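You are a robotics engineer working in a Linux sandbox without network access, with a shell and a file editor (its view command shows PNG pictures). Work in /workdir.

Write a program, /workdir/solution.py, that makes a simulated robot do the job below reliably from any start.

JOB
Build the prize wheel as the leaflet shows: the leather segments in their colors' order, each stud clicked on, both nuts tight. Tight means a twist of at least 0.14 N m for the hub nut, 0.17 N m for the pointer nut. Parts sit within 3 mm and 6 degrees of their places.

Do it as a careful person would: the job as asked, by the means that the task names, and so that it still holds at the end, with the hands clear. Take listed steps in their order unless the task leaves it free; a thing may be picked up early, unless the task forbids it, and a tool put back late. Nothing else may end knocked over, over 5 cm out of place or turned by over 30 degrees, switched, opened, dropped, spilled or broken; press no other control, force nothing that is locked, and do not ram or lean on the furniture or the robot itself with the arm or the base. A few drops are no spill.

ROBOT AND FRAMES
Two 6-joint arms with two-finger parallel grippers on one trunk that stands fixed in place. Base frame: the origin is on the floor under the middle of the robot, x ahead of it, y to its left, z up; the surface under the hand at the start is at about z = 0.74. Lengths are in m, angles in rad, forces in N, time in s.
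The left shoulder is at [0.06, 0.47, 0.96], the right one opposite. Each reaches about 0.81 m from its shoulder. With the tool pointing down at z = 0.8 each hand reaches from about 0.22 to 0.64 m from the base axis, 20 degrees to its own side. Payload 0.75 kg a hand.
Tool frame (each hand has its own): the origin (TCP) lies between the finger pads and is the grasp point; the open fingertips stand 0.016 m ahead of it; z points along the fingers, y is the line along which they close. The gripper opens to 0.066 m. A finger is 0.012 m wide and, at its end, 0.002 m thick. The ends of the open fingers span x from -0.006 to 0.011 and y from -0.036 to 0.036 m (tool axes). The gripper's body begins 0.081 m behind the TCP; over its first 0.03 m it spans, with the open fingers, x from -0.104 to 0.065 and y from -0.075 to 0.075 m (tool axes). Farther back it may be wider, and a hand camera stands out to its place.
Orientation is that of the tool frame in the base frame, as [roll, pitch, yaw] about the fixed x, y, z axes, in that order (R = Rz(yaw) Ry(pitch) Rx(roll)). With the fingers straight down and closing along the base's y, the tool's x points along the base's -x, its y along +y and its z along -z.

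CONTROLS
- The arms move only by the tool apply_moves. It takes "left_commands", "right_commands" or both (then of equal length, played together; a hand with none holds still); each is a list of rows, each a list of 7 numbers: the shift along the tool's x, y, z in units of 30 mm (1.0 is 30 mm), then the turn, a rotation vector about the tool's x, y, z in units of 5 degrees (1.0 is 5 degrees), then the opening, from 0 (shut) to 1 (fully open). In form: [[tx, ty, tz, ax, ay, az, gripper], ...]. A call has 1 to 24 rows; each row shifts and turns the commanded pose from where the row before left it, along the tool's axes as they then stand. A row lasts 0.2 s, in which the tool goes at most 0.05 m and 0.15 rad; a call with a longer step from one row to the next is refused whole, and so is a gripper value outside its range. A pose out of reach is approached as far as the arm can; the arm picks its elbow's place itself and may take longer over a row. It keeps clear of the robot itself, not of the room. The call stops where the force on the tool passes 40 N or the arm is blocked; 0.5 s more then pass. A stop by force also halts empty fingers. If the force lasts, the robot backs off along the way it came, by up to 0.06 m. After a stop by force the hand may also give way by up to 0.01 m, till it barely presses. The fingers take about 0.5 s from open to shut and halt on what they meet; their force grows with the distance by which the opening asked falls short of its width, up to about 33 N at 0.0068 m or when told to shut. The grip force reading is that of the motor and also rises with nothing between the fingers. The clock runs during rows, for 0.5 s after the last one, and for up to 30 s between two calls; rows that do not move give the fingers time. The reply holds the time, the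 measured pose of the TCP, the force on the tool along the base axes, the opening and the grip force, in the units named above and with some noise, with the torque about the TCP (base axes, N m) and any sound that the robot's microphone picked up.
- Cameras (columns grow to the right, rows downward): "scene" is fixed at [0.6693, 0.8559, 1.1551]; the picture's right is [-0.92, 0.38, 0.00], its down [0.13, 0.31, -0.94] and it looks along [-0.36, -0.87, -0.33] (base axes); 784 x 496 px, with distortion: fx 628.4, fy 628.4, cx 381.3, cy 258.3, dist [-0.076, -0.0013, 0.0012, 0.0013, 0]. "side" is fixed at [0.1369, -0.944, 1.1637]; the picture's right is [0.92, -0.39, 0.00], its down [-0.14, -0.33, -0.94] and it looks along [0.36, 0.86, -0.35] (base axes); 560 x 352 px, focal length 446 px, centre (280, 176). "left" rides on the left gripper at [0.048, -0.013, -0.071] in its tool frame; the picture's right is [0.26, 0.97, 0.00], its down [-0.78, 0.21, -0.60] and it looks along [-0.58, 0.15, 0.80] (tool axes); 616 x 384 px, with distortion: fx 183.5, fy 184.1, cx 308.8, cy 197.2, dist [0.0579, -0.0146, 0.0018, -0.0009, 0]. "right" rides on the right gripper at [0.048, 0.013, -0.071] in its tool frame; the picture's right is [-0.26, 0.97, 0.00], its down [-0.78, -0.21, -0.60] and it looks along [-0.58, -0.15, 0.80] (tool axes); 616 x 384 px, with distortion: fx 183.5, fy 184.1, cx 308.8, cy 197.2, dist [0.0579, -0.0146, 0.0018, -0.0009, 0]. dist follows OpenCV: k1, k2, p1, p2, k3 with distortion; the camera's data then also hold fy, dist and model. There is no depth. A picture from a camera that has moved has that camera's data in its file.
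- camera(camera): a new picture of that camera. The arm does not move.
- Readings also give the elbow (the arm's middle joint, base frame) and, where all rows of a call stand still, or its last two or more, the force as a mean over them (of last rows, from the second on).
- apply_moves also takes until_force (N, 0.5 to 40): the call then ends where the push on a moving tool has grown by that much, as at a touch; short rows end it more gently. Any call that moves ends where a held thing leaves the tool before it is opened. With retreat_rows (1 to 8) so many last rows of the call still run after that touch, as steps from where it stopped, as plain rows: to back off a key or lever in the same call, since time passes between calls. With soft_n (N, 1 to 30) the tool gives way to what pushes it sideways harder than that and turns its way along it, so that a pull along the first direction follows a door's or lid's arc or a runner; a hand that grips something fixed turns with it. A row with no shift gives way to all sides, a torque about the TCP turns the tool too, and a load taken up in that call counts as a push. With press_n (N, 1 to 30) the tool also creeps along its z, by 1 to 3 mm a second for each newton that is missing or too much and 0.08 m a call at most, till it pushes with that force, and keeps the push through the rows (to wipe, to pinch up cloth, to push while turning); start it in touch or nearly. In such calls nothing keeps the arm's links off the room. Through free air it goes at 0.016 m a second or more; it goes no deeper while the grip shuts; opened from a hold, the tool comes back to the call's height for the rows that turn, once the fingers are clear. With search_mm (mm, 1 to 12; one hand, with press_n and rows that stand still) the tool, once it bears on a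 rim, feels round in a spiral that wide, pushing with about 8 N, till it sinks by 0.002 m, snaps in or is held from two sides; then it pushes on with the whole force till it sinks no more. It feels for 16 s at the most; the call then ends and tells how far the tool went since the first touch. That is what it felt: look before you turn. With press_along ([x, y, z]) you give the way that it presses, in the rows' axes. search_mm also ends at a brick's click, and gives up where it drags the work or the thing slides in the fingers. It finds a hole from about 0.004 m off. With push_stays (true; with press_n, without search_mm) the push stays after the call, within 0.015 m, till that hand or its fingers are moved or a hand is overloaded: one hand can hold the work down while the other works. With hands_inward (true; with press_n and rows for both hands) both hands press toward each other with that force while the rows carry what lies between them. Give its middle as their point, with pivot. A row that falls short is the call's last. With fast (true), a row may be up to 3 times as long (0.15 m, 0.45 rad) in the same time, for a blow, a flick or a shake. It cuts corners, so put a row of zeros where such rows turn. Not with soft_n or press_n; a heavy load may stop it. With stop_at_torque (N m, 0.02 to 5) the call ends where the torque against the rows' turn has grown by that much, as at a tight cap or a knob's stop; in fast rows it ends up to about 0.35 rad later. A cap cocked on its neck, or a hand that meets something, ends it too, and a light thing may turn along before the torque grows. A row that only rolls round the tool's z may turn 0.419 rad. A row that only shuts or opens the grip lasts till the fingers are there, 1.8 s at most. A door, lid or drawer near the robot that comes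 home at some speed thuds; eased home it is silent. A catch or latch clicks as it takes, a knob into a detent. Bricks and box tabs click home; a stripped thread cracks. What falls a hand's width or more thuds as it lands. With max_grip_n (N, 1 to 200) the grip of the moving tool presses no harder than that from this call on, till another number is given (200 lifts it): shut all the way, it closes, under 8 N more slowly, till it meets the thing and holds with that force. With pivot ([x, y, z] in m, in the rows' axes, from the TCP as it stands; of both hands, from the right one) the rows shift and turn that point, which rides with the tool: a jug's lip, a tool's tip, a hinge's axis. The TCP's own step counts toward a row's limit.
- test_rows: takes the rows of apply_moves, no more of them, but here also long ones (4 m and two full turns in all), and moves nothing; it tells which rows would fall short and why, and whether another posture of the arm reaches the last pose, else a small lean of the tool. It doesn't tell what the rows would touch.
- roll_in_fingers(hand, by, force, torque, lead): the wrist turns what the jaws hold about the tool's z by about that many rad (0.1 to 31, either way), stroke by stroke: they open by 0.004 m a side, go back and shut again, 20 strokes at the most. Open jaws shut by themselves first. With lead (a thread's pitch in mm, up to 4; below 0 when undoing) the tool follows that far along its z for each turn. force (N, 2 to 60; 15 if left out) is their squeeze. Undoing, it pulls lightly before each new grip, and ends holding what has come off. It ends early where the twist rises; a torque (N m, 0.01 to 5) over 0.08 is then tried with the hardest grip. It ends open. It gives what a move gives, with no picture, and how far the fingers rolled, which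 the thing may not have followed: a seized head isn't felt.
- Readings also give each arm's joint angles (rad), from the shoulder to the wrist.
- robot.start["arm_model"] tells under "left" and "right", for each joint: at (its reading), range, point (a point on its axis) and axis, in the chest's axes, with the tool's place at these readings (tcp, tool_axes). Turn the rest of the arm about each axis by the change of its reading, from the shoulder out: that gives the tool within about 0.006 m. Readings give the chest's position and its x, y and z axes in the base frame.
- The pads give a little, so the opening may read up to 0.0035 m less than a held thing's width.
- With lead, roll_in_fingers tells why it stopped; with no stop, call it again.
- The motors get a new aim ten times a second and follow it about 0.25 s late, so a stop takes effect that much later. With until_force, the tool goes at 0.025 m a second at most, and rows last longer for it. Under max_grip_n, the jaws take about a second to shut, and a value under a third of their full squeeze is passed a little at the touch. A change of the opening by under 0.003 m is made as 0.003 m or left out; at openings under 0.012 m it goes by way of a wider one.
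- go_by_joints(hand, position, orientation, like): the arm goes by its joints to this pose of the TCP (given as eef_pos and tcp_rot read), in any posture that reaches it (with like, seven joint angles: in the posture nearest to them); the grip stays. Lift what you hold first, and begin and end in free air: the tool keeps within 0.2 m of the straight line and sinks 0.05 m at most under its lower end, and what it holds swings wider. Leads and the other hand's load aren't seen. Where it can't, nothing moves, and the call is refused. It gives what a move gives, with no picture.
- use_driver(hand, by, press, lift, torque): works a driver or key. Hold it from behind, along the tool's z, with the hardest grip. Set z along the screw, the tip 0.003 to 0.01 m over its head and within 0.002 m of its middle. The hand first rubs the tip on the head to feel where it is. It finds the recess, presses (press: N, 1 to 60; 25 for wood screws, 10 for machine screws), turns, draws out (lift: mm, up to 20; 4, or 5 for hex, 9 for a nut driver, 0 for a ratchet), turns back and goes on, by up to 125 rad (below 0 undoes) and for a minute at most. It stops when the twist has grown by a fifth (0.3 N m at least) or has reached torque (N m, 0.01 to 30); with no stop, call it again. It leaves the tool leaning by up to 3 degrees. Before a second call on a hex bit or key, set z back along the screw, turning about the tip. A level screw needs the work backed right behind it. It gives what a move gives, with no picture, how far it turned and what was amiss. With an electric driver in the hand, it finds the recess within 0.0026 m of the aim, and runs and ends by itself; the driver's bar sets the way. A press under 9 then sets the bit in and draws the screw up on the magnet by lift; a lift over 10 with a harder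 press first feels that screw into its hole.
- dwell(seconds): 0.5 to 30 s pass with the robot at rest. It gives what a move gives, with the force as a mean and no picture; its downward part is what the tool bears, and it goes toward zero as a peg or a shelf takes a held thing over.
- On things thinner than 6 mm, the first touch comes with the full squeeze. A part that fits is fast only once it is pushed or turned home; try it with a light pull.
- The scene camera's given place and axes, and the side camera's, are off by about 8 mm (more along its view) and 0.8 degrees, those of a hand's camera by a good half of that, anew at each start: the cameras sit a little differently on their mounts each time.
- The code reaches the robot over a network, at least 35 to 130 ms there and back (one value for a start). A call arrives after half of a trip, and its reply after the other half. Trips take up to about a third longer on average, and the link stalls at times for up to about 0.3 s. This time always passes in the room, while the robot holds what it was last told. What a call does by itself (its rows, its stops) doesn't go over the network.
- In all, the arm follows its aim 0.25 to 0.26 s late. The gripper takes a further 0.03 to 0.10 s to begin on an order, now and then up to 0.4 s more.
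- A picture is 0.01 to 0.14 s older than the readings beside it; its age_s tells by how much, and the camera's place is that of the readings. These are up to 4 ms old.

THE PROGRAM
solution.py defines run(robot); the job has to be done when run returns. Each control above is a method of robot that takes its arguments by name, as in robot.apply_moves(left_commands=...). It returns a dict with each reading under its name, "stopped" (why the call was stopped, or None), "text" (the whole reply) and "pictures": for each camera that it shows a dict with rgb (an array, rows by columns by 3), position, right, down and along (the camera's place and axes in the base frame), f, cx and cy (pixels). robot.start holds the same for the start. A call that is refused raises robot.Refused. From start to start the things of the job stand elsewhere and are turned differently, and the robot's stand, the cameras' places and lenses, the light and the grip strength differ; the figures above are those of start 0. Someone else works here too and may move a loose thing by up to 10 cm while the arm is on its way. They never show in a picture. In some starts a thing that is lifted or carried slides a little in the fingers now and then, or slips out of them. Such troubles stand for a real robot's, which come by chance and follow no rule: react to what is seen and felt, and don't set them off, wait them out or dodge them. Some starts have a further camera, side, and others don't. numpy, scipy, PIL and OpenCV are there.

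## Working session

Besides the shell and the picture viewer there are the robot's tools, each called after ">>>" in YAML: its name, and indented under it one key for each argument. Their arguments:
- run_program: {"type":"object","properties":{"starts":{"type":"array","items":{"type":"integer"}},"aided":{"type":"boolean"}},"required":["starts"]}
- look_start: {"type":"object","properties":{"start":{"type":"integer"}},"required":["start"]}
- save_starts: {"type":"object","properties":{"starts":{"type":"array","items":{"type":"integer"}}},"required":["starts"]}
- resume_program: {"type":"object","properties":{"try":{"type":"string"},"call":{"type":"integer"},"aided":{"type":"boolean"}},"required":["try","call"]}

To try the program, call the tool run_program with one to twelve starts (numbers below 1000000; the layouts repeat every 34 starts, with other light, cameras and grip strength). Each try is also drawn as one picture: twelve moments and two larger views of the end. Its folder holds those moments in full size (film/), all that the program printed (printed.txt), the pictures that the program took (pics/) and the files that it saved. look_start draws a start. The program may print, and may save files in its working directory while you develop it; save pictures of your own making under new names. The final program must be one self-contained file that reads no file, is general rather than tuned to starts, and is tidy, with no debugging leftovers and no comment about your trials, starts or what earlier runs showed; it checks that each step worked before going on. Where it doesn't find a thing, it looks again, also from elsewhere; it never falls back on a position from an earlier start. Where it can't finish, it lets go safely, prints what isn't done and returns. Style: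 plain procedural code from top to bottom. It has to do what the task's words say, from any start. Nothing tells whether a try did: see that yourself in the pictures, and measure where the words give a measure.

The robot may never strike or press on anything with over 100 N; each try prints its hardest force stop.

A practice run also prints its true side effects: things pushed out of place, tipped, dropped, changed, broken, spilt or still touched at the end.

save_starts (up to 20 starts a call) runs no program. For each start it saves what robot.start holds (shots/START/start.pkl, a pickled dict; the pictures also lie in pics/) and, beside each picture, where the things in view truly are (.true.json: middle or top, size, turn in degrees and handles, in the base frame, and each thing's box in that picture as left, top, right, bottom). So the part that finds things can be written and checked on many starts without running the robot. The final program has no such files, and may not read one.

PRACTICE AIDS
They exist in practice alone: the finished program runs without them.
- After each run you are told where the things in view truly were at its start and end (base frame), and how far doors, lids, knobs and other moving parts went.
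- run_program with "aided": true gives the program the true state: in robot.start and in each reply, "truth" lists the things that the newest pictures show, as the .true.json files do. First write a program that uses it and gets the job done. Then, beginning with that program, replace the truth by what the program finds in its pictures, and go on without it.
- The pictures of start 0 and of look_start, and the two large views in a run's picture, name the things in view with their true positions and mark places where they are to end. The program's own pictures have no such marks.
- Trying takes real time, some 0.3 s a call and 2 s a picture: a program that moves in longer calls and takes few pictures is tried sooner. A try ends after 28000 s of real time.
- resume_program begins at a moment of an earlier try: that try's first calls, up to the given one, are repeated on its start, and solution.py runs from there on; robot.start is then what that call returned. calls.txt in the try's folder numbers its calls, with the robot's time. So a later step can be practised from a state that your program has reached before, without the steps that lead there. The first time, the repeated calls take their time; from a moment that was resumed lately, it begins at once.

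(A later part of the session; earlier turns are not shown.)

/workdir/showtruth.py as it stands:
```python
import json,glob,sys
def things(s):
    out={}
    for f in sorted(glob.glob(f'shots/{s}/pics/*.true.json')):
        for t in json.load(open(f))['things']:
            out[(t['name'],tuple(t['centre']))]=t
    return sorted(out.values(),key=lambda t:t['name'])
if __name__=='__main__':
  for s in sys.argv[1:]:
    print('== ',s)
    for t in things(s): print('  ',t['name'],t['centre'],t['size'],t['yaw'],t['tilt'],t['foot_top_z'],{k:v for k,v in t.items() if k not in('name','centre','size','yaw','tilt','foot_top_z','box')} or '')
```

View /workdir/v/scene_a.png

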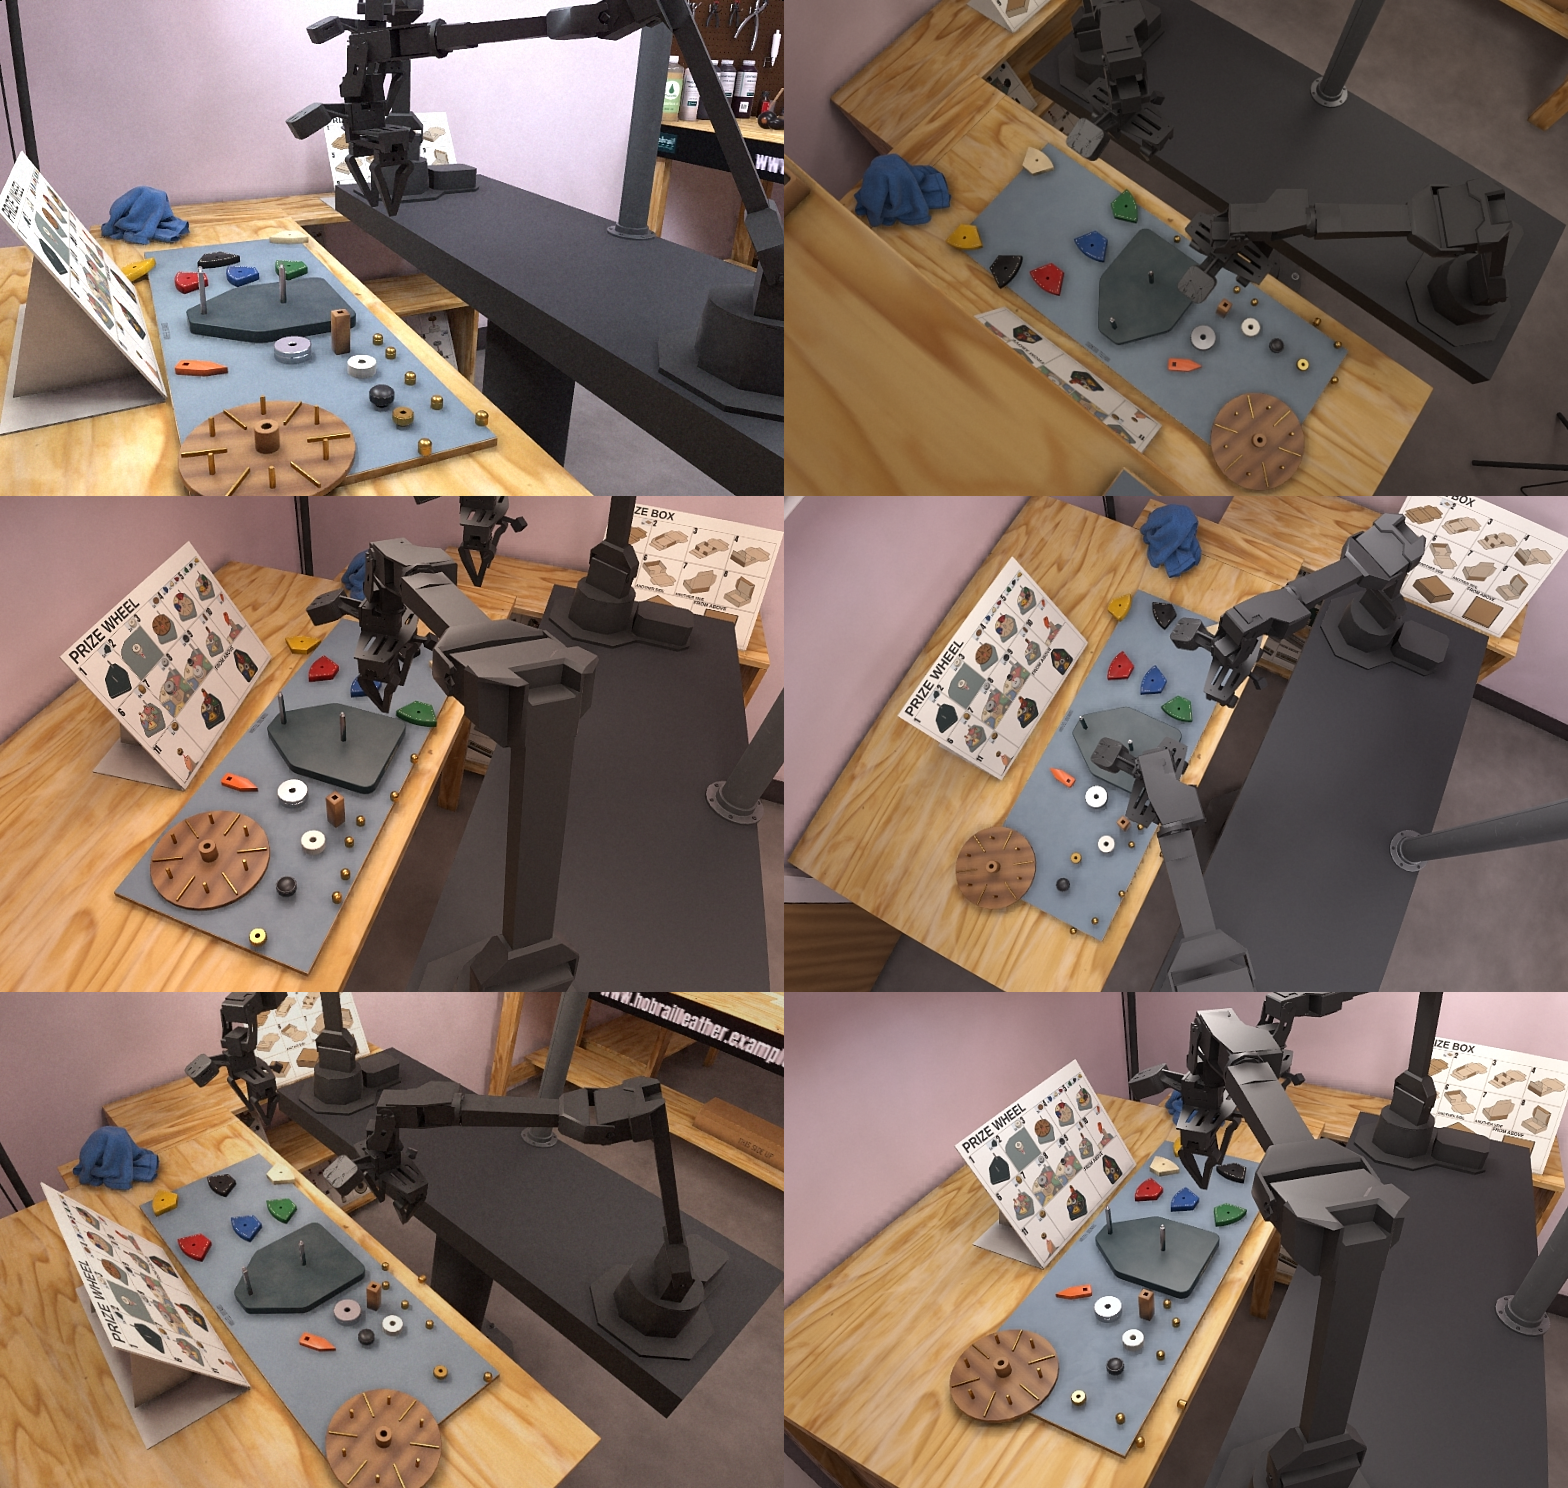

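View /workdir/v/scene_b.png

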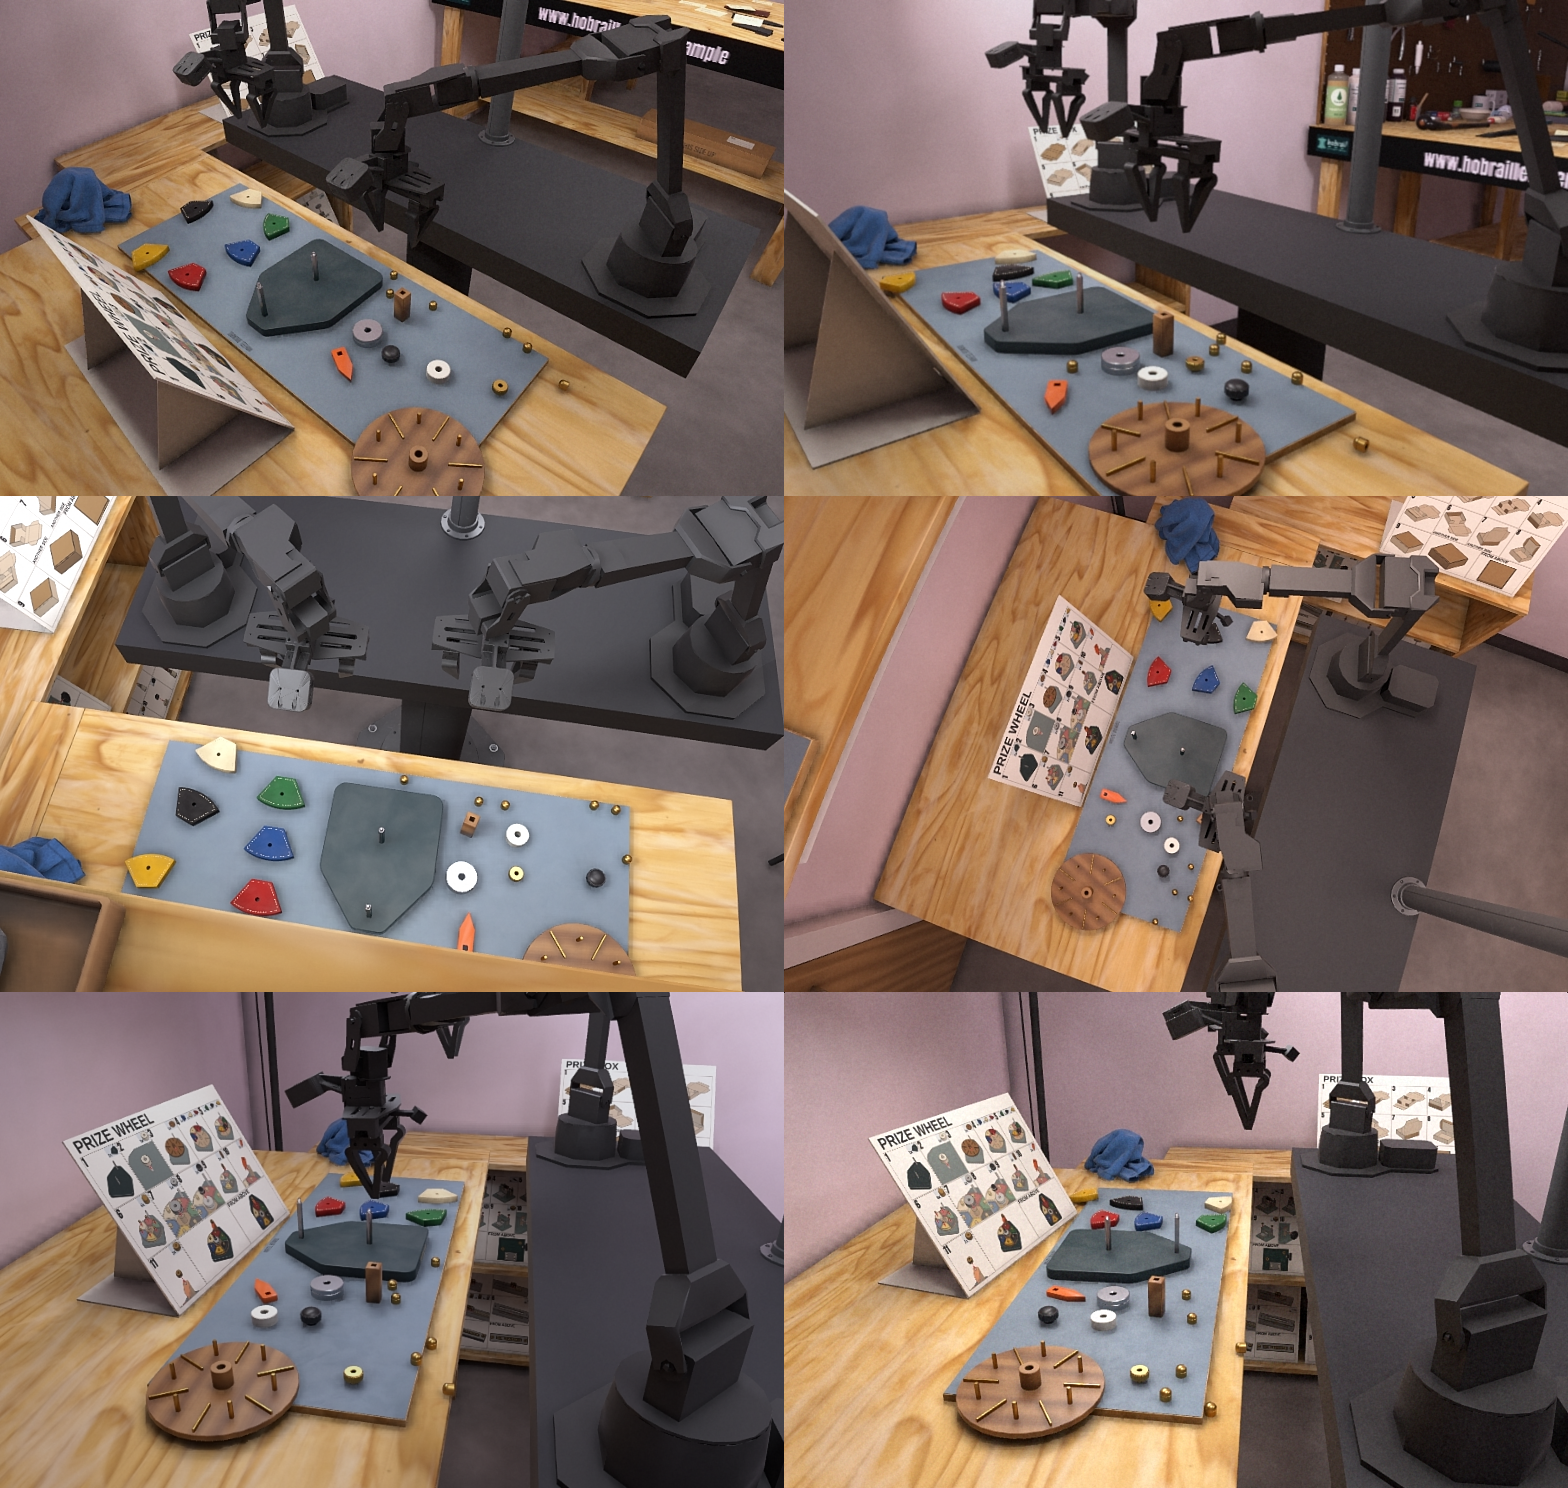

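```bash
cd /workdir; python3 - <<'E'
from showtruth import things
import pickle,numpy as np
from collections import defaultdict
for s in range(34):
    d=pickle.load(open(f'shots/{s}/start.pkl','rb'))
    T=things(s)
    pl=[t for t in T if 'plinth' in t['name']]
    print(s,list(d['pictures']),np.round(d['pictures']['scene']['position'],2),np.round(d['pictures']['scene']['along'],2),d['pictures']['scene']['rgb'].shape,d['pictures']['left']['rgb'].shape,round(d['pictures']['left']['f']),[ (t['centre'],t['yaw']) for t in pl],len(T), d['left_eef_pos'],d['right_eef_pos'], d['chest position'])
D=defaultdict(list)
for s in range(34):
    for t in things(s): D[t['name']].append((s,t))
for n,l in D.items():
    c=np.array([t['centre'] for s,t in l])
    print(n,len(l),c.min(0),c.max(0),set(tuple(t['size']) for s,t in l),[(s,t['tilt']) for s,t in l if t['tilt']])
E
```

```text
0 ['scene', 'right', 'left', 'side'] [0.67 0.86 1.16] [-0.36 -0.87 -0.33] (496, 784, 3) (384, 616, 3) 184 [([0.478, -0.06, 0.8], -90.0)] 16 [0.343, 0.0788, 0.9642] [0.2604, -0.1267, 1.0742] [-0.0001, 0.0001, 0.96]
1 ['scene', 'right', 'left', 'side'] [0.66 0.17 1.86] [-0.27 -0.2  -0.94] (496, 784, 3) (384, 616, 3) 184 [([0.428, -0.06, 0.8], -90.0)] 16 [0.3471, 0.0648, 0.9639] [0.3088, -0.1725, 1.0903] [0.0, -0.0, 0.9601]
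2 ['scene', 'right', 'left', 'side'] [0.11 0.74 1.5 ] [ 0.25 -0.66 -0.71] (496, 784, 3) (384, 616, 3) 184 [([0.477, 0.04, 0.8], -90.0)] 16 [0.329, 0.1298, 0.9916] [0.2684, -0.1074, 1.0809] [-0.0001, -0.0001, 0.9598]
3 ['scene', 'right', 'left', 'side'] [0.24 0.31 1.88] [ 0.12 -0.26 -0.96] (496, 784, 3) (384, 616, 3) 184 [([0.478, 0.04, 0.8], -90.0)] 16 [0.32, 0.1521, 1.0116] [0.2804, -0.0693, 1.0615] [-0.0, -0.0001, 0.9599]
4 ['scene', 'right', 'left', 'side'] [0.8  0.6  1.58] [-0.44 -0.53 -0.73] (496, 784, 3) (384, 616, 3) 184 [([0.478, -0.06, 0.8], -90.0)] 16 [0.3435, 0.0812, 0.9647] [0.404, -0.2602, 1.0157] [0.0002, 0.0002, 0.9599]
5 ['scene', 'right', 'left', 'side'] [0.08 0.78 1.53] [ 0.3  -0.66 -0.68] (496, 784, 3) (384, 616, 3) 184 [([0.478, 0.04, 0.8], -90.0)] 16 [0.3125, 0.1652, 1.0913] [0.3168, -0.1568, 1.0208] [-0.0, -0.0002, 0.96]
6 ['scene', 'right', 'left', 'side'] [0.89 0.58 1.45] [-0.57 -0.51 -0.65] (496, 784, 3) (384, 616, 3) 184 [([0.428, -0.01, 0.8], -90.0)] 16 [0.3806, 0.171, 0.9657] [0.3664, -0.1999, 1.0342] [0.0, -0.0002, 0.9601]
7 ['scene', 'right', 'left', 'side'] [0.86 0.77 1.15] [-0.58 -0.76 -0.3 ] (496, 784, 3) (384, 616, 3) 184 [([0.428, -0.06, 0.8], -90.0)] 16 [0.3903, 0.1472, 0.965] [0.3418, -0.2405, 1.0412] [-0.0, 0.0, 0.9599]
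8 ['scene', 'right', 'left', 'side'] [ 0.75 -0.    1.81] [-0.41 -0.07 -0.91] (496, 784, 3) (384, 616, 3) 184 [([0.478, -0.06, 0.8], -90.0)] 16 [0.2828, 0.0608, 1.054] [0.3127, -0.1648, 1.0636] [0.0001, -0.0, 0.9599]
9 ['scene', 'right', 'left', 'side'] [0.37 0.03 1.94] [ 0.05 -0.14 -0.99] (496, 784, 3) (384, 616, 3) 184 [([0.428, -0.16, 0.8], -90.0)] 16 [0.2861, -0.0325, 0.9633] [0.4416, -0.399, 1.0093] [0.0001, 0.0001, 0.9601]
10 ['scene', 'right', 'left', 'side'] [0.23 0.91 1.23] [ 0.18 -0.88 -0.43] (496, 784, 3) (384, 616, 3) 184 [([0.478, -0.06, 0.8], -90.0)] 16 [0.3904, 0.1456, 0.9657] [0.344, -0.2382, 1.082] [-0.0001, -0.0001, 0.9601]
11 ['scene', 'right', 'left', 'side'] [0.27 0.95 1.23] [ 0.14 -0.91 -0.4 ] (496, 784, 3) (384, 616, 3) 184 [([0.497, -0.066, 0.8], 91.0)] 16 [0.2761, 0.0885, 1.0579] [0.3164, -0.1569, 1.0611] [-0.0, 0.0001, 0.96]
12 ['scene', 'right', 'left', 'side'] [0.83 1.05 1.7 ] [-0.33 -0.7  -0.63] (496, 784, 3) (384, 616, 3) 184 [([0.478, 0.04, 0.8], -90.0)] 16 [0.3575, 0.2161, 1.0027] [0.3426, -0.0796, 0.9985] [-0.0001, 0.0001, 0.9602]
13 ['scene', 'right', 'left', 'side'] [ 0.19 -0.88  1.42] [ 0.22  0.73 -0.65] (496, 784, 3) (384, 616, 3) 184 [([0.478, -0.11, 0.8], -90.0)] 16 [0.3434, 0.0799, 1.0157] [0.3364, -0.2482, 1.0676] [0.0001, -0.0, 0.96]
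14 ['scene', 'right', 'left', 'side'] [0.97 0.46 1.51] [-0.53 -0.51 -0.68] (496, 784, 3) (384, 616, 3) 184 [([0.478, -0.11, 0.8], -90.0)] 16 [0.35, 0.0405, 0.9981] [0.3492, -0.2295, 1.0639] [0.0, 0.0001, 0.9601]
15 ['scene', 'right', 'left', 'side'] [0.11 0.86 1.25] [ 0.33 -0.85 -0.42] (496, 784, 3) (384, 616, 3) 184 [([0.478, -0.06, 0.8], -90.0)] 16 [0.2738, 0.095, 1.0613] [0.3808, -0.2403, 1.0093] [-0.0001, 0.0001, 0.9599]
16 ['scene', 'right', 'left', 'side'] [0.03 0.84 1.25] [ 0.33 -0.83 -0.45] (496, 784, 3) (384, 616, 3) 184 [([0.428, -0.06, 0.8], -90.0)] 16 [0.3344, 0.1131, 0.9872] [0.3092, -0.1727, 1.0692] [0.0, -0.0002, 0.96]
17 ['scene', 'right', 'left', 'side'] [0.58 0.09 1.89] [-0.11 -0.05 -0.99] (496, 784, 3) (384, 616, 3) 184 [([0.478, 0.04, 0.8], -90.0)] 16 [0.3326, 0.1206, 1.0234] [0.2681, -0.1086, 1.0722] [-0.0002, 0.0001, 0.96]
18 ['scene', 'right', 'left', 'side'] [0.08 0.72 1.16] [ 0.33 -0.87 -0.37] (496, 784, 3) (384, 616, 3) 184 [([0.385, -0.178, 0.8], -98.0)] 16 [0.3523, -0.0096, 0.9638] [0.2997, -0.3511, 1.0682] [0.0, -0.0, 0.9601]
19 ['scene', 'right', 'left', 'side'] [0.16 0.76 1.43] [ 0.31 -0.7  -0.64] (496, 784, 3) (384, 616, 3) 184 [([0.478, -0.06, 0.8], -90.0)] 16 [0.3338, 0.1177, 1.0493] [0.3904, -0.2571, 1.0436] [-0.0, 0.0001, 0.96]
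20 ['scene', 'right', 'left', 'side'] [-0.36  0.42  1.11] [ 0.77 -0.58 -0.26] (496, 784, 3) (384, 616, 3) 184 [([0.478, -0.21, 0.8], -90.0)] 16 [0.2849, -0.0389, 0.9627] [0.3995, -0.4031, 1.0614] [-0.0, 0.0, 0.96]
21 ['scene', 'right', 'left', 'side'] [0.3  0.87 1.41] [ 0.08 -0.78 -0.63] (496, 784, 3) (384, 616, 3) 184 [([0.478, 0.04, 0.8], -90.0)] 16 [0.3241, 0.1424, 1.0472] [0.2735, -0.0934, 1.0805] [-0.0, 0.0001, 0.9601]
22 ['scene', 'right', 'left', 'side'] [-0.04  0.85  1.24] [ 0.44 -0.81 -0.4 ] (496, 784, 3) (384, 616, 3) 184 [([0.478, 0.04, 0.8], -90.0)] 16 [0.3012, 0.1869, 1.0732] [0.2763, -0.0843, 1.0738] [-0.0001, 0.0, 0.9599]
23 ['scene', 'right', 'left', 'side'] [0.88 0.58 1.54] [-0.54 -0.49 -0.69] (496, 784, 3) (384, 616, 3) 184 [([0.428, -0.01, 0.8], -90.0)] 16 [0.3747, 0.1843, 0.987] [0.3238, -0.1411, 1.0616] [0.0, 0.0, 0.9601]
24 ['scene', 'right', 'left', 'side'] [0.21 0.73 1.28] [ 0.21 -0.85 -0.48] (496, 784, 3) (384, 616, 3) 184 [([0.528, -0.11, 0.8], -90.0)] 16 [0.2879, 0.0308, 1.0456] [0.4522, -0.3334, 1.0256] [-0.0, -0.0, 0.96]
25 ['scene', 'right', 'left', 'side'] [0.52 1.02 1.11] [-0.16 -0.93 -0.32] (496, 784, 3) (384, 616, 3) 184 [([0.478, 0.04, 0.8], -90.0)] 16 [0.3768, 0.1797, 1.0071] [0.3759, -0.1802, 1.0044] [0.0001, 0.0, 0.96]
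26 ['scene', 'right', 'left', 'side'] [0.73 0.68 1.4 ] [-0.37 -0.73 -0.57] (496, 784, 3) (384, 616, 3) 184 [([0.478, -0.16, 0.8], -90.0)] 16 [0.3509, 0.0325, 0.9637] [0.3856, -0.4228, 1.0671] [0.0001, 0.0001, 0.96]
27 ['scene', 'right', 'left', 'side'] [0.29 0.84 1.18] [ 0.1  -0.91 -0.4 ] (496, 784, 3) (384, 616, 3) 184 [([0.478, -0.06, 0.8], -90.0)] 16 [0.3393, 0.0984, 1.0369] [0.3786, -0.3019, 1.0069] [0.0, -0.0002, 0.9601]
28 ['scene', 'right', 'left', 'side'] [0.55 0.93 1.08] [-0.29 -0.93 -0.24] (496, 784, 3) (384, 616, 3) 184 [([0.428, -0.01, 0.8], -90.0)] 16 [0.3335, 0.118, 1.0187] [0.3313, -0.1222, 1.0132] [0.0, 0.0002, 0.96]
29 ['scene', 'right', 'left', 'side'] [0.25 0.64 1.44] [ 0.18 -0.75 -0.64] (496, 784, 3) (384, 616, 3) 184 [([0.525, -0.171, 0.8], -90.0)] 16 [0.289, -0.0095, 1.0366] [0.3968, -0.3065, 1.048] [0.0, 0.0, 0.96]
30 ['scene', 'right', 'left', 'side'] [0.72 0.03 1.86] [-0.3  -0.08 -0.95] (496, 784, 3) (384, 616, 3) 184 [([0.478, -0.06, 0.8], -90.0)] 16 [0.3485, 0.0557, 0.9923] [0.338, -0.2462, 1.0344] [-0.0, 0.0, 0.9601]
31 ['scene', 'right', 'left', 'side'] [0.61 0.02 1.84] [-0.21 -0.04 -0.98] (496, 784, 3) (384, 616, 3) 184 [([0.497, -0.01, 0.8], -90.0)] 16 [0.2788, 0.0764, 1.0694] [0.3244, -0.1398, 0.9986] [-0.0, 0.0001, 0.9601]
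32 ['scene', 'right', 'left', 'side'] [-0.04  0.93  1.21] [ 0.42 -0.81 -0.41] (496, 784, 3) (384, 616, 3) 184 [([0.478, 0.04, 0.8], -90.0)] 16 [0.3643, 0.2054, 1.0484] [0.3431, -0.0791, 0.9885] [-0.0, -0.0002, 0.96]
33 ['scene', 'right', 'left', 'side'] [0.12 0.76 1.38] [ 0.34 -0.73 -0.59] (496, 784, 3) (384, 616, 3) 184 [([0.478, -0.06, 0.8], -90.0)] 16 [0.3275, 0.133, 1.0355] [0.3197, -0.1508, 1.0257] [0.0001, -0.0001, 0.96]
black leather segment 34 [ 0.381 -0.618  0.747] [ 0.64  -0.27   0.759] {(0.056, 0.086, 0.014)} [(18, 15)]
blue leather segment 34 [ 0.397 -0.364  0.759] [ 0.533 -0.133  0.759] {(0.056, 0.086, 0.014)} []
cream leather segment 34 [ 0.3   -0.581  0.759] [ 0.589 -0.249  0.759] {(0.056, 0.086, 0.014)} []
dome stud 136 [ 0.25  -0.096  0.747] [0.484 0.487 0.759] {(0.015, 0.015, 0.015)} [(1, 90), (3, 89), (4, 90), (5, 88), (6, 89), (7, 90), (10, 90), (11, 90), (12, 89), (17, 125), (19, 89), (20, 90), (21, 90), (21, 161), (23, 180), (24, 90), (26, 90), (26, 90), (27, 180), (30, 89), (30, 90), (30, 89), (31, 90), (32, 89), (33, 90), (33, 90), (33, 90)]
green leather segment 34 [ 0.289 -0.38   0.759] [ 0.44  -0.1    0.759] {(0.056, 0.086, 0.014)} []
hub cover 34 [ 0.42  -0.052  0.761] [0.53  0.221 0.761] {(0.052, 0.052, 0.018)} []
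nylon bush 34 [0.352 0.015 0.76 ] [0.551 0.289 0.76 ] {(0.038, 0.038, 0.016)} []
pointer arrow 34 [ 0.497 -0.087  0.757] [0.607 0.211 0.757] {(0.024, 0.07, 0.01)} []
pointer post 34 [ 0.302 -0.083  0.782] [0.546 0.214 0.782] {(0.022, 0.022, 0.06)} []
red leather segment 34 [ 0.518 -0.395  0.759] [ 0.628 -0.131  0.759] {(0.056, 0.086, 0.014)} []
wheel disc 34 [0.492 0.138 0.769] [0.627 0.454 0.769] {(0.186, 0.186, 0.034)} []
wheel plinth 34 [ 0.385 -0.21   0.8  ] [0.528 0.04  0.8  ] {(0.19, 0.245, 0.096)} []
yellow leather segment 34 [ 0.496 -0.599  0.747] [ 0.72  -0.229  0.759] {(0.056, 0.086, 0.014)} [(0, 13), (3, 15), (11, 12), (14, 13), (24, 11), (26, 15)]
```

```bash
cd /workdir; cat > solution.py <<'E'
import numpy as np, cv2, pickle
from scipy.spatial.transform import Rotation as Rot
def pose(r,h):
    return np.array(r[h+'_eef_pos']), Rot.from_euler('xyz',r[h+'_tcp_rot']).as_matrix()
DOWN=np.diag([-1.,1,-1])
def rows(p0,R0,p1,R1,g,step=0.04,astep=0.13):
    rv=Rot.from_matrix(R0.T@R1).as_rotvec()
    n=max(1,int(np.ceil(max(np.linalg.norm(p1-p0)/step,np.linalg.norm(rv)/astep))))
    out=[];R=R0
    for i in range(n):
        out.append(list(R.T@(p1-p0)/n/0.03)+list(rv/n/np.radians(5))+[g])
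        R=R@Rot.from_rotvec(rv/n).as_matrix()
    return out
def run(robot):
    r=robot.start
    print(dir(robot))
    cmd={h:pose(r,h) for h in('left','right')}
    def go(h,p,R,g):
        p=np.array(p,float)
        rr=rows(*cmd[h],p,R,g)
        r=robot.apply_moves(**{h+'_commands':rr})
        cmd[h]=(p,R)
        q,S=pose(r,h)
        print(h,r['time'],'err',np.round((q-p)*1000,1),np.round(np.degrees(Rot.from_matrix(S@R.T).as_rotvec()),1),r[h+'_ft_force'],r['stopped'],list(r['pictures']))
        return r
    r=go('right',[0.3,-0.3,1.05],DOWN,1)
    print(r['text']); print(r.keys())
    T=Rot.from_euler('y',-35,degrees=True).as_matrix()@DOWN
    for p in ([0.58,-0.06,0.98],[0.64,0.06,0.95],[0.64,-0.04,0.95],[0.64,-0.14,0.95],[0.62,-0.14,0.89],[0.62,-0.04,0.89],[0.62,0.06,0.89]):
        r=go('left',p,T,1)
        c=robot.camera(camera='left')
    print(c['text']); print(c.keys())
    r=go('left',[0.45,0.1,1.0],DOWN,1)
E
```

```text
(no output)
```

>>> run_program:
  starts: [0]

```text
start 0: the program ran to its end; ended at 13 s after 16 calls; force stops 0; side effects: none; picture: runs/003_start0/film.png
truly, at the start (base frame, m): wheel plinth middle [0.478, -0.06, 0.8], turned -90.0 degrees; nylon bush middle [0.402, 0.165, 0.76], turned -90.0 degrees; wheel disc middle [0.559, 0.294, 0.769], turned 171.0 degrees; red leather segment middle [0.574, -0.245, 0.759], turned 0.0 degrees; cream leather segment middle [0.336, -0.45, 0.759], turned 70.0 degrees; blue leather segment middle [0.481, -0.245, 0.759], turned 0.0 degrees; yellow leather segment middle [0.668, -0.36, 0.754], turned 134.0 degrees; black leather segment middle [0.512, -0.352, 0.759], turned 98.0 degrees; green leather segment middle [0.388, -0.245, 0.759], turned 0.0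 degrees; hub cover middle [0.475, 0.087, 0.761], turned -57.0 degrees; pointer post middle [0.408, 0.098, 0.782], turned -90.0 degrees; pointer arrow middle [0.599, 0.089, 0.757], turned -118.0 degrees; dome stud middle [0.403, 0.353, 0.759], turned -83.0 degrees; dome stud middle [0.35, 0.279, 0.759], turned -90.0 degrees; dome stud middle [0.318, 0.329, 0.759], turned 81.0 degrees; dome stud middle [0.355, 0.215, 0.759], turned 77.0 degrees
truly, at the end (base frame, m): wheel plinth middle [0.478, -0.06, 0.8], turned -90.0 degrees; nylon bush middle [0.402, 0.165, 0.76], turned -90.0 degrees; wheel disc middle [0.559, 0.294, 0.769], turned 171.0 degrees; red leather segment middle [0.574, -0.245, 0.759], turned 0.0 degrees; cream leather segment middle [0.336, -0.45, 0.759], turned 70.0 degrees; blue leather segment middle [0.481, -0.245, 0.759], turned 0.0 degrees; yellow leather segment middle [0.668, -0.36, 0.754], turned 134.0 degrees; black leather segment middle [0.512, -0.352, 0.759], turned 98.0 degrees; green leather segment middle [0.388, -0.245, 0.759], turned 0.0 degrees; hub cover middle [0.475, 0.087, 0.761], turned -57.0 degrees; pointer post middle [0.408, 0.098, 0.782], turned -90.0 degrees; pointer arrow middle [0.599, 0.089, 0.757], turned -118.0 degrees; dome stud middle [0.403, 0.353, 0.759], turned -83.0 degrees; dome stud middle [0.35, 0.279, 0.759], turned -90.0 degrees; dome stud middle [0.318, 0.329, 0.759], turned 81.0 degrees; dome stud middle [0.355, 0.215, 0.759], turned 77.0 degrees
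['Refused', '__class__', '__delattr__', '__dict__', '__dir__', '__doc__', '__eq__', '__firstlineno__', '__format__', '__ge__', '__getattr__', '__getattribute__', '__getstate__', '__gt__', '__hash__', '__init__', '__init_subclass__', '__le__', '__lt__', '__module__', '__ne__', '__new__', '__reduce__', '__reduce_ex__', '__repr__', '__setattr__', '__sizeof__', '__static_attributes__', '__str__', '__subclasshook__', '__weakref__', '_answer', '_n', 'start']
right 1.6 err [ 0.5  1.7 -2. ] [0.2 0.2 0.1] [6.3, 5.2, 3.2] None []
time: 1.6
left_eef_pos: [0.343, 0.0792, 0.9643]
left_tcp_rot: [3.121, -0.016, 3.138]
left_ft_force: [-3.4, 4.4, -2.3]
left_wrist_torque: [-0.06, 0.03, -0.05]
left_grip_width: 0.066
left_grasp_force: 0.0
left_joint angles: [0.944, 0.475, 0.0, 1.216, 0.0, 1.478, 0.939]
left_elbow: [0.171, 0.316, 1.1999]
right_eef_pos: [0.3005, -0.2983, 1.048]
right_tcp_rot: [3.138, -0.004, -3.14]
right_ft_force: [6.3, 5.2, 3.2]
right_wrist_torque: [-0.09, 0.04, -0.12]
right_grip_width: 0.066
right_grasp_force: 0.1
right_joint angles: [0.618, -0.209, 0.0, 1.84, 0.005, 1.513, 0.614]
right_elbow: [0.0571, -0.4722, 1.2659]
right joints allow a turn about the tool's z of: [2.443, -3.665]
chest position: [-0.0001, 0.0001, 0.96]
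chest axes: [[1.0, 0.0, 0.0], [0.0, 1.0, 0.0], [0.0, 0.0, 1.0]]
dict_keys(['stopped', 'text', 'time', 'left_eef_pos', 'left_tcp_rot', 'left_ft_force', 'left_wrist_torque', 'left_grip_width', 'left_grasp_force', 'left_joint angles', 'left_elbow', 'right_eef_pos', 'right_tcp_rot', 'right_ft_force', 'right_wrist_torque', 'right_grip_width', 'right_grasp_force', 'right_joint angles', 'right_elbow', "right joints allow a turn about the tool's z of", 'chest position', 'chest axes', 'pictures'])
left 3.2 err [-128.2   72.9   -6.3] [ 0.2 19.4 -0.1] [-7.3, 9.1, -1.8] None []
left 4.8 err [-136.5   73.1  -32.1] [ 0.6 19.6  0.4] [12.9, -11.3, -0.7] None []
left 6.1 err [-138.3   75.1  -24. ] [ 0.2 19.2 -0. ] [-10.3, 11.2, -1.4] None []
left 7.0 err [-138.5  175.6  -28.2] [ 0.8 19.7  0.3] [-6.1, 8.3, 0.5] None []
left 8.3 err [-158.1  175.3  -29. ] [ 1.6 20.2  0.2] [12.9, -16.4, -2.5] None []
left 9.6 err [-155.8  170.6  -18.2] [ 0.4 19.4  0.3] [8.6, -9.6, -1.6] None []
left 10.8 err [-157.5  171.3  -18.8] [ 0.5 19.6  0.1] [9.8, -6.8, -2.2] None []
taken
dict_keys(['stopped', 'text', 'taken', 'pictures'])
left 12.7 err [-113.9  171.9   28.6] [ 0.6 19.8 -0. ] [-1.3, -1.0, -4.9] None []
```

```bash
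cd /workdir; ls runs/003_start0 runs/003_start0/*/; cat runs/003_start0/calls.txt | cut -c1-200 | head
```

```text
runs/003_start0:
calls.txt
film
film.png
pics
printed.txt
solution.py

runs/003_start0/film/:
00_0s.png
01_0s.png
02_6s.png
03_6s.png
04_6s.png
05_6s.png
06_13s.png
07_13s.png
08_13s.png
09_13s.png
10_13s.png
11_13s.png

runs/003_start0/pics/:
000_left.json
000_left.png
000_right.json
000_right.png
000_scene.json
000_scene.png
000_side.json
000_side.png
003_left.json
003_left.png
005_left.json
005_left.png
008_left.json
008_left.png
010_left.json
010_left.png
012_left.json
012_left.png
014_left.json
014_left.png
016_left.json
016_left.png
1 1.6 s apply_moves
2 3.2 s apply_moves
3 3.3 s camera
4 4.8 s apply_moves
5 4.9 s camera
6 6.1 s apply_moves
7 6.2 s camera
8 7.0 s apply_moves
9 7.1 s camera
10 8.3 s apply_moves
```

```bash
cd /workdir; python3 -c "
import cv2,numpy as np
ims=[cv2.imread(f'runs/003_start0/pics/{n:03d}_left.png') for n in (3,5,8,12)]
cv2.imwrite('v/a.png',np.vstack([np.hstack(ims[i:i+2]) for i in (0,2)]))
"
```

```text
(no output)
```

View /workdir/v/a.png

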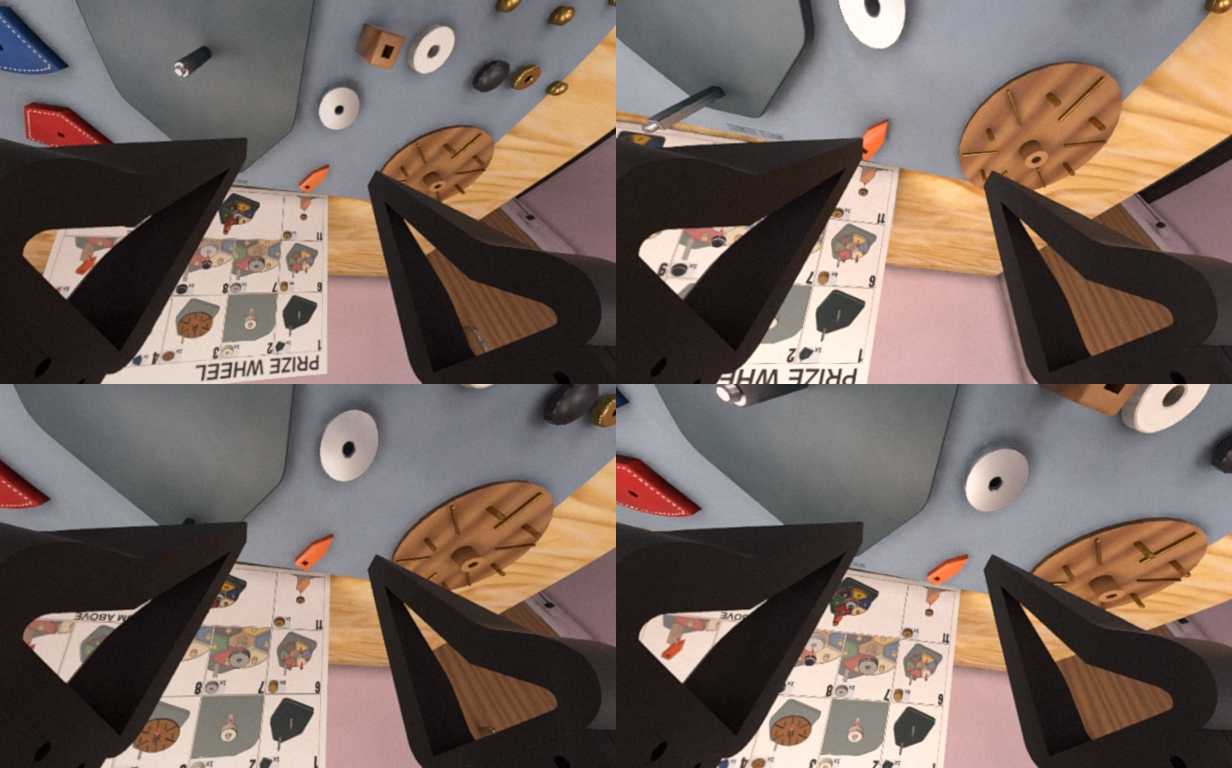

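```bash
cd /workdir; python3 - <<'E'
import pickle,numpy as np
from scipy.spatial.transform import Rotation as Rot
np.set_printoptions(precision=4,suppress=True)
def fk(m,q):
    T=np.eye(4);pts=[];ax=[]
    for a,p,u,qq in zip(m['at'],m['point'],m['axis'],q):
        p=np.array(p);u=np.array(u)
        pts.append(T[:3,:3]@p+T[:3,3]);ax.append(T[:3,:3]@u)
        if not u.any(): continue
        R=Rot.from_rotvec(u/np.linalg.norm(u)*(qq-a)).as_matrix()
        A=np.eye(4);A[:3,:3]=R;A[:3,3]=p-R@p
        T=T@A
    return T[:3,:3]@m['tcp']+T[:3,3],T[:3,:3]@np.array(m['tool_axes']).T,np.array(pts),np.array(ax)
for s in (0,5,9):
  d=pickle.load(open(f'shots/{s}/start.pkl','rb'))
  for h in('left','right'):
    m=d['arm_model'][h]
    p,R,pts,ax=fk(m,[0]*7)
    print(s,h,p);
    if s==0: print(R);print(pts);print(ax)
E
```

```text
0 left [0.1195 0.47   0.7997]
[[ 1.      0.0007 -0.0006]
 [-0.0007  1.     -0.    ]
 [ 0.0007  0.0001  1.    ]]
[[ 0.06    0.47   -0.048 ]
 [ 0.06    0.47    0.    ]
 [ 0.06    0.47    0.    ]
 [ 0.1196  0.47    0.3   ]
 [ 0.1196  0.47    0.4999]
 [ 0.1196  0.47    0.5999]
 [ 0.1196  0.47    0.7047]]
[[ 0.      0.     -1.    ]
 [-0.0001  1.      0.    ]
 [ 0.      0.      0.    ]
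 [-0.0001  1.      0.    ]
 [-0.0001 -0.     -1.    ]
 [-0.      1.     -0.    ]
 [-0.0002  0.     -1.    ]]
0 right [ 0.1194 -0.47    0.7998]
[[ 1.     -0.0009 -0.0007]
 [ 0.001   1.      0.    ]
 [ 0.0007 -0.0001  1.    ]]
[[ 0.06   -0.47   -0.0481]
 [ 0.06   -0.47    0.    ]
 [ 0.06   -0.47    0.    ]
 [ 0.1195 -0.47    0.3   ]
 [ 0.1195 -0.47    0.5   ]
 [ 0.1195 -0.47    0.6   ]
 [ 0.1195 -0.4699  0.7047]]
[[ 0.      0.      1.    ]
 [-0.      1.      0.    ]
 [ 0.      0.      0.    ]
 [-0.      1.      0.    ]
 [ 0.0001  0.      1.    ]
 [-0.0001  1.     -0.0001]
 [ 0.0001  0.      1.    ]]
5 left [0.1195 0.4699 0.7999]
5 right [ 0.1194 -0.4699  0.7997]
9 left [0.1193 0.47   0.7997]
9 right [ 0.1196 -0.47    0.7998]
```

```bash
cd /workdir; cat > lib0.py <<'E'
import numpy as np, cv2, pickle, os
from scipy.spatial.transform import Rotation as Rot
np.set_printoptions(precision=4,suppress=True,linewidth=200)
SIDE={'left':-1,'right':1}
SHOULDER={'left':np.array([0.06,0.47,0.96]),'right':np.array([0.06,-0.47,0.96])}
UPPER=np.hypot(0.0595,0.3); KINK=np.arctan2(0.0595,0.3); FORE=0.3; HAND=0.1997
LIM=np.array([[-3.054,3.054],[-1.815,1.2217],[0.035,3.1067],[-3.054,3.054],[-1.8326,2.199],[-3.054,3.054]])
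def rx(a): return Rot.from_rotvec([a,0,0]).as_matrix()
def ry(a): return Rot.from_rotvec([0,a,0]).as_matrix()
def rz(a): return Rot.from_rotvec([0,0,a]).as_matrix()
def ik(h,p,R):
    s=SIDE[h]; w=np.array(p)-HAND*R[:,2]-SHOULDER[h]
    d=np.linalg.norm(w)
    if d>=UPPER+FORE: return None
    a=np.arctan2(w[1],w[0]); r=np.hypot(w[0],w[1])
    bend=np.arccos(np.clip((d*d-UPPER**2-FORE**2)/(2*UPPER*FORE),-1,1))
    q2=np.arctan2(r,w[2])-np.arctan2(FORE*np.sin(bend),UPPER+FORE*np.cos(bend))-KINK
    q4=bend+KINK
    W=(rz(a)@ry(q2+q4)).T@R
    q5=np.arctan2(W[1,2],W[0,2]); q6=np.arccos(np.clip(W[2,2],-1,1)); q7=np.arctan2(W[2,1],-W[2,0])
    return np.array([s*a,q2,q4,s*q5,q6,s*q7])
def fk(h,q):
    s=SIDE[h]
    A=rz(s*q[0])@ry(q[1]); e=SHOULDER[h]+A@[0.0595,0,0.3]
    A=A@ry(q[2]); w=e+A@[0,0,FORE]
    A=A@rz(s*q[3])@ry(q[4])@rz(s*q[5])
    return w+HAND*A[:,2],A
def pose(r,h):
    return np.array(r[h+'_eef_pos']), Rot.from_euler('xyz',r[h+'_tcp_rot']).as_matrix()
DOWN=np.diag([-1.,1,-1])
def tool(yaw,tilt=0,az=None):
    # yaw: heading of the tool's -x; tilt toward az
    az=yaw if az is None else az
    return Rot.from_rotvec(np.radians(tilt)*np.array([np.sin(np.radians(az)),-np.cos(np.radians(az)),0])).as_matrix()@rz(np.radians(yaw))@DOWN
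def rows(p0,R0,p1,R1,g,step=0.04,astep=0.13):
    rv=Rot.from_matrix(R0.T@R1).as_rotvec()
    n=max(1,int(np.ceil(max(np.linalg.norm(p1-p0)/step,np.linalg.norm(rv)/astep))))
    out=[];R=R0
    for i in range(n):
        out.append([float(x) for x in list(R.T@(p1-p0)/n/0.03)+list(rv/n/np.radians(5))+[g]])
        R=R@Rot.from_rotvec(rv/n).as_matrix()
    return out
class B: pass
def setup(robot):
    B.robot=robot; B.r=robot.start; B.cmd={h:pose(robot.start,h) for h in SIDE}; B.log=[]
def go(h,p,R,g,step=0.04,quiet=False,**kw):
    p=np.array(p,float)
    if ik(h,p,R) is None: print('UNREACH',h,p); return None
    rr=rows(*B.cmd[h],p,R,g,step)
    for i in range(0,len(rr),24):
        r=B.robot.apply_moves(**{h+'_commands':rr[i:i+24]},**kw)
    B.cmd[h]=(p,R); B.r=r
    q,S=pose(r,h)
    if not quiet: print(h,r['time'],'err',np.round((q-p)*1000,1),np.round(np.degrees(Rot.from_matrix(S@R.T).as_rotvec()),1),r[h+'_ft_force'],r[h+'_grip_width'],r['stopped'])
    return r
def snap(c):
    r=B.robot.camera(camera=c)
    B.log.append(dict(cam=c,pic=r['pictures'][c],r={k:v for k,v in B.r.items() if k!='pictures'},truth=r.get('truth')))
    return r['pictures'][c]
def dump(n='log.pkl'):
    pickle.dump(B.log,open(n,'wb'))
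E
cat > exp.py <<'E'
def run(robot):
    setup(robot); print(os.getcwd())
    for h in SIDE:
        print(ik(h,*pose(robot.start,h)),robot.start[h+'_joint angles'])
    go('left',[0.3,0.3,1.05],tool(0),1)
    for i in range(3): go('left',[0.3,0.3,1.05],tool(0),1)
    for i in range(3):
        go('left',[0.4,0.3,0.95],tool(0),1)
        go('left',[0.3,0.3,1.05],tool(0),1)
    go('right',[0.45,-0.25,1.05],tool(20,30),1)
    for p,yaw,t in (([0.6,-0.1,1.0],15,55),([0.68,-0.17,1.0],10,60),([0.68,-0.08,1.0],25,65),([0.66,0.0,1.0],35,70),([0.63,0.0,0.92],35,70),([0.65,-0.08,0.92],25,65),([0.65,-0.17,0.92],10,60)):
        go('right',p,tool(yaw,t),1)
        snap('right')
    snap('scene'); snap('side')
    dump()
E
cat lib0.py exp.py > solution.py
```

```text
(no output)
```

>>> run_program:
  starts: [0]

```text
start 0: the program ran to its end; ended at 25 s after 27 calls; force stops 0; side effects: none; picture: runs/004_start0/film.png
truly, at the start (base frame, m): wheel plinth middle [0.478, -0.06, 0.8], turned -90.0 degrees; nylon bush middle [0.402, 0.165, 0.76], turned -90.0 degrees; wheel disc middle [0.559, 0.294, 0.769], turned 171.0 degrees; red leather segment middle [0.574, -0.245, 0.759], turned 0.0 degrees; cream leather segment middle [0.336, -0.45, 0.759], turned 70.0 degrees; blue leather segment middle [0.481, -0.245, 0.759], turned 0.0 degrees; yellow leather segment middle [0.668, -0.36, 0.754], turned 134.0 degrees; black leather segment middle [0.512, -0.352, 0.759], turned 98.0 degrees; green leather segment middle [0.388, -0.245, 0.759], turned 0.0 degrees; hub cover middle [0.475, 0.087, 0.761], turned -57.0 degrees; pointer post middle [0.408, 0.098, 0.782], turned -90.0 degrees; pointer arrow middle [0.599, 0.089, 0.757], turned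 -118.0 degrees; dome stud middle [0.403, 0.353, 0.759], turned -83.0 degrees; dome stud middle [0.35, 0.279, 0.759], turned -90.0 degrees; dome stud middle [0.318, 0.329, 0.759], turned 81.0 degrees; dome stud middle [0.355, 0.215, 0.759], turned 77.0 degrees
truly, at the end (base frame, m): wheel plinth middle [0.478, -0.06, 0.8], turned -90.0 degrees; nylon bush middle [0.402, 0.165, 0.76], turned -90.0 degrees; wheel disc middle [0.559, 0.294, 0.769], turned 171.0 degrees; red leather segment middle [0.574, -0.245, 0.759], turned 0.0 degrees; cream leather segment middle [0.336, -0.45, 0.759], turned 70.0 degrees; blue leather segment middle [0.481, -0.245, 0.759], turned 0.0 degrees; yellow leather segment middle [0.668, -0.36, 0.754], turned 134.0 degrees; black leather segment middle [0.512, -0.352, 0.759], turned 98.0 degrees; green leather segment middle [0.388, -0.245, 0.759], turned 0.0 degrees; hub cover middle [0.475, 0.087, 0.761], turned -57.0 degrees; pointer post middle [0.408, 0.098, 0.782], turned -90.0 degrees; pointer arrow middle [0.599, 0.089, 0.757], turned -118.0 degrees; dome stud middle [0.403, 0.353, 0.759], turned -83.0 degrees; dome stud middle [0.35, 0.279, 0.759], turned -90.0 degrees; dome stud middle [0.318, 0.329, 0.759], turned 81.0 degrees; dome stud middle [0.355, 0.215, 0.759], turned 77.0 degrees
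/workdir/runs/004_start0
[0.944  0.4746 1.2159 0.0014 1.4764 0.9401] [0.944, 0.475, 0.0, 1.216, 0.002, 1.477, 0.939]
[ 1.0431  0.1477  1.3367 -0.0013  1.6791  1.0393] [1.042, 0.147, 0.0, 1.337, 0.002, 1.679, 1.037]
left 2.0 err [ 1.3 -2.3 -1.1] [-0.4 -0.1  0.2] [5.9, -4.7, 3.4] 0.066 None
left 2.8 err [ 0.5 -2.  -1.5] [-0.4 -0.   0.1] [4.3, -4.1, 1.9] 0.066 None
left 3.6 err [ 0.5 -1.9 -1.6] [-0.4 -0.   0.1] [5.0, -4.5, 1.7] 0.066 None
left 4.4 err [ 0.4 -1.8 -1.6] [-0.4 -0.   0.1] [5.1, -5.2, 1.2] 0.066 None
left 5.7 err [-5.2 -0.7 -0.5] [-0.3  0.5  0.1] [-8.8, 3.2, -1.2] 0.066 None
left 7.1 err [ 2.9 -0.4 -0.8] [-0.7 -0.   0.1] [7.1, -3.5, 2.4] 0.066 None
left 8.5 err [-4.9 -0.1  0.9] [-0.3  0.5  0.2] [-8.9, 3.7, -2.2] 0.066 None
left 9.9 err [ 2.2 -0.3 -0.2] [-0.7 -0.   0.1] [7.0, -3.5, 2.9] 0.066 None
left 11.3 err [-5.2 -1.  -0.2] [-0.3  0.5  0.2] [-8.3, 2.3, -2.3] 0.066 None
left 12.7 err [ 1.6 -0.3 -2. ] [-0.5  0.2  0.1] [4.5, -2.1, 1.7] 0.066 None
right 14.5 err [-0.2  0.4 -4.9] [ 0.2  1.  -0.4] [8.0, 6.3, 1.4] 0.066 None
right 16.2 err [-1.9 -4.9 -4.2] [-0.1  1.3 -0.4] [-9.4, -9.7, -0.1] 0.066 None
right 17.8 err [-1.  -1.3 -6.3] [ 0.3  1.  -0.1] [-11.0, -7.9, -0.4] 0.066 None
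right 19.1 err [-0.3 -3.1 -6.8] [ 0.1  1.1 -0.7] [-13.3, -10.0, -0.1] 0.066 None
right 20.3 err [ 0.9 -2.3 -6.3] [-0.2  1.1 -0.3] [-14.5, -14.2, -0.3] 0.066 None
right 22.2 err [  4.4  -2.8 -18.8] [-0.6  1.2 -0.5] [8.0, 4.8, -9.4] 0.066 None
right 23.5 err [ -0.5   2.7 -17.5] [-0.2  1.3  0.1] [7.4, 6.0, -9.9] 0.066 None
right 24.8 err [ -0.3   3.6 -15.6] [0.  1.2 0.3] [10.2, 7.3, -6.2] 0.066 None
```

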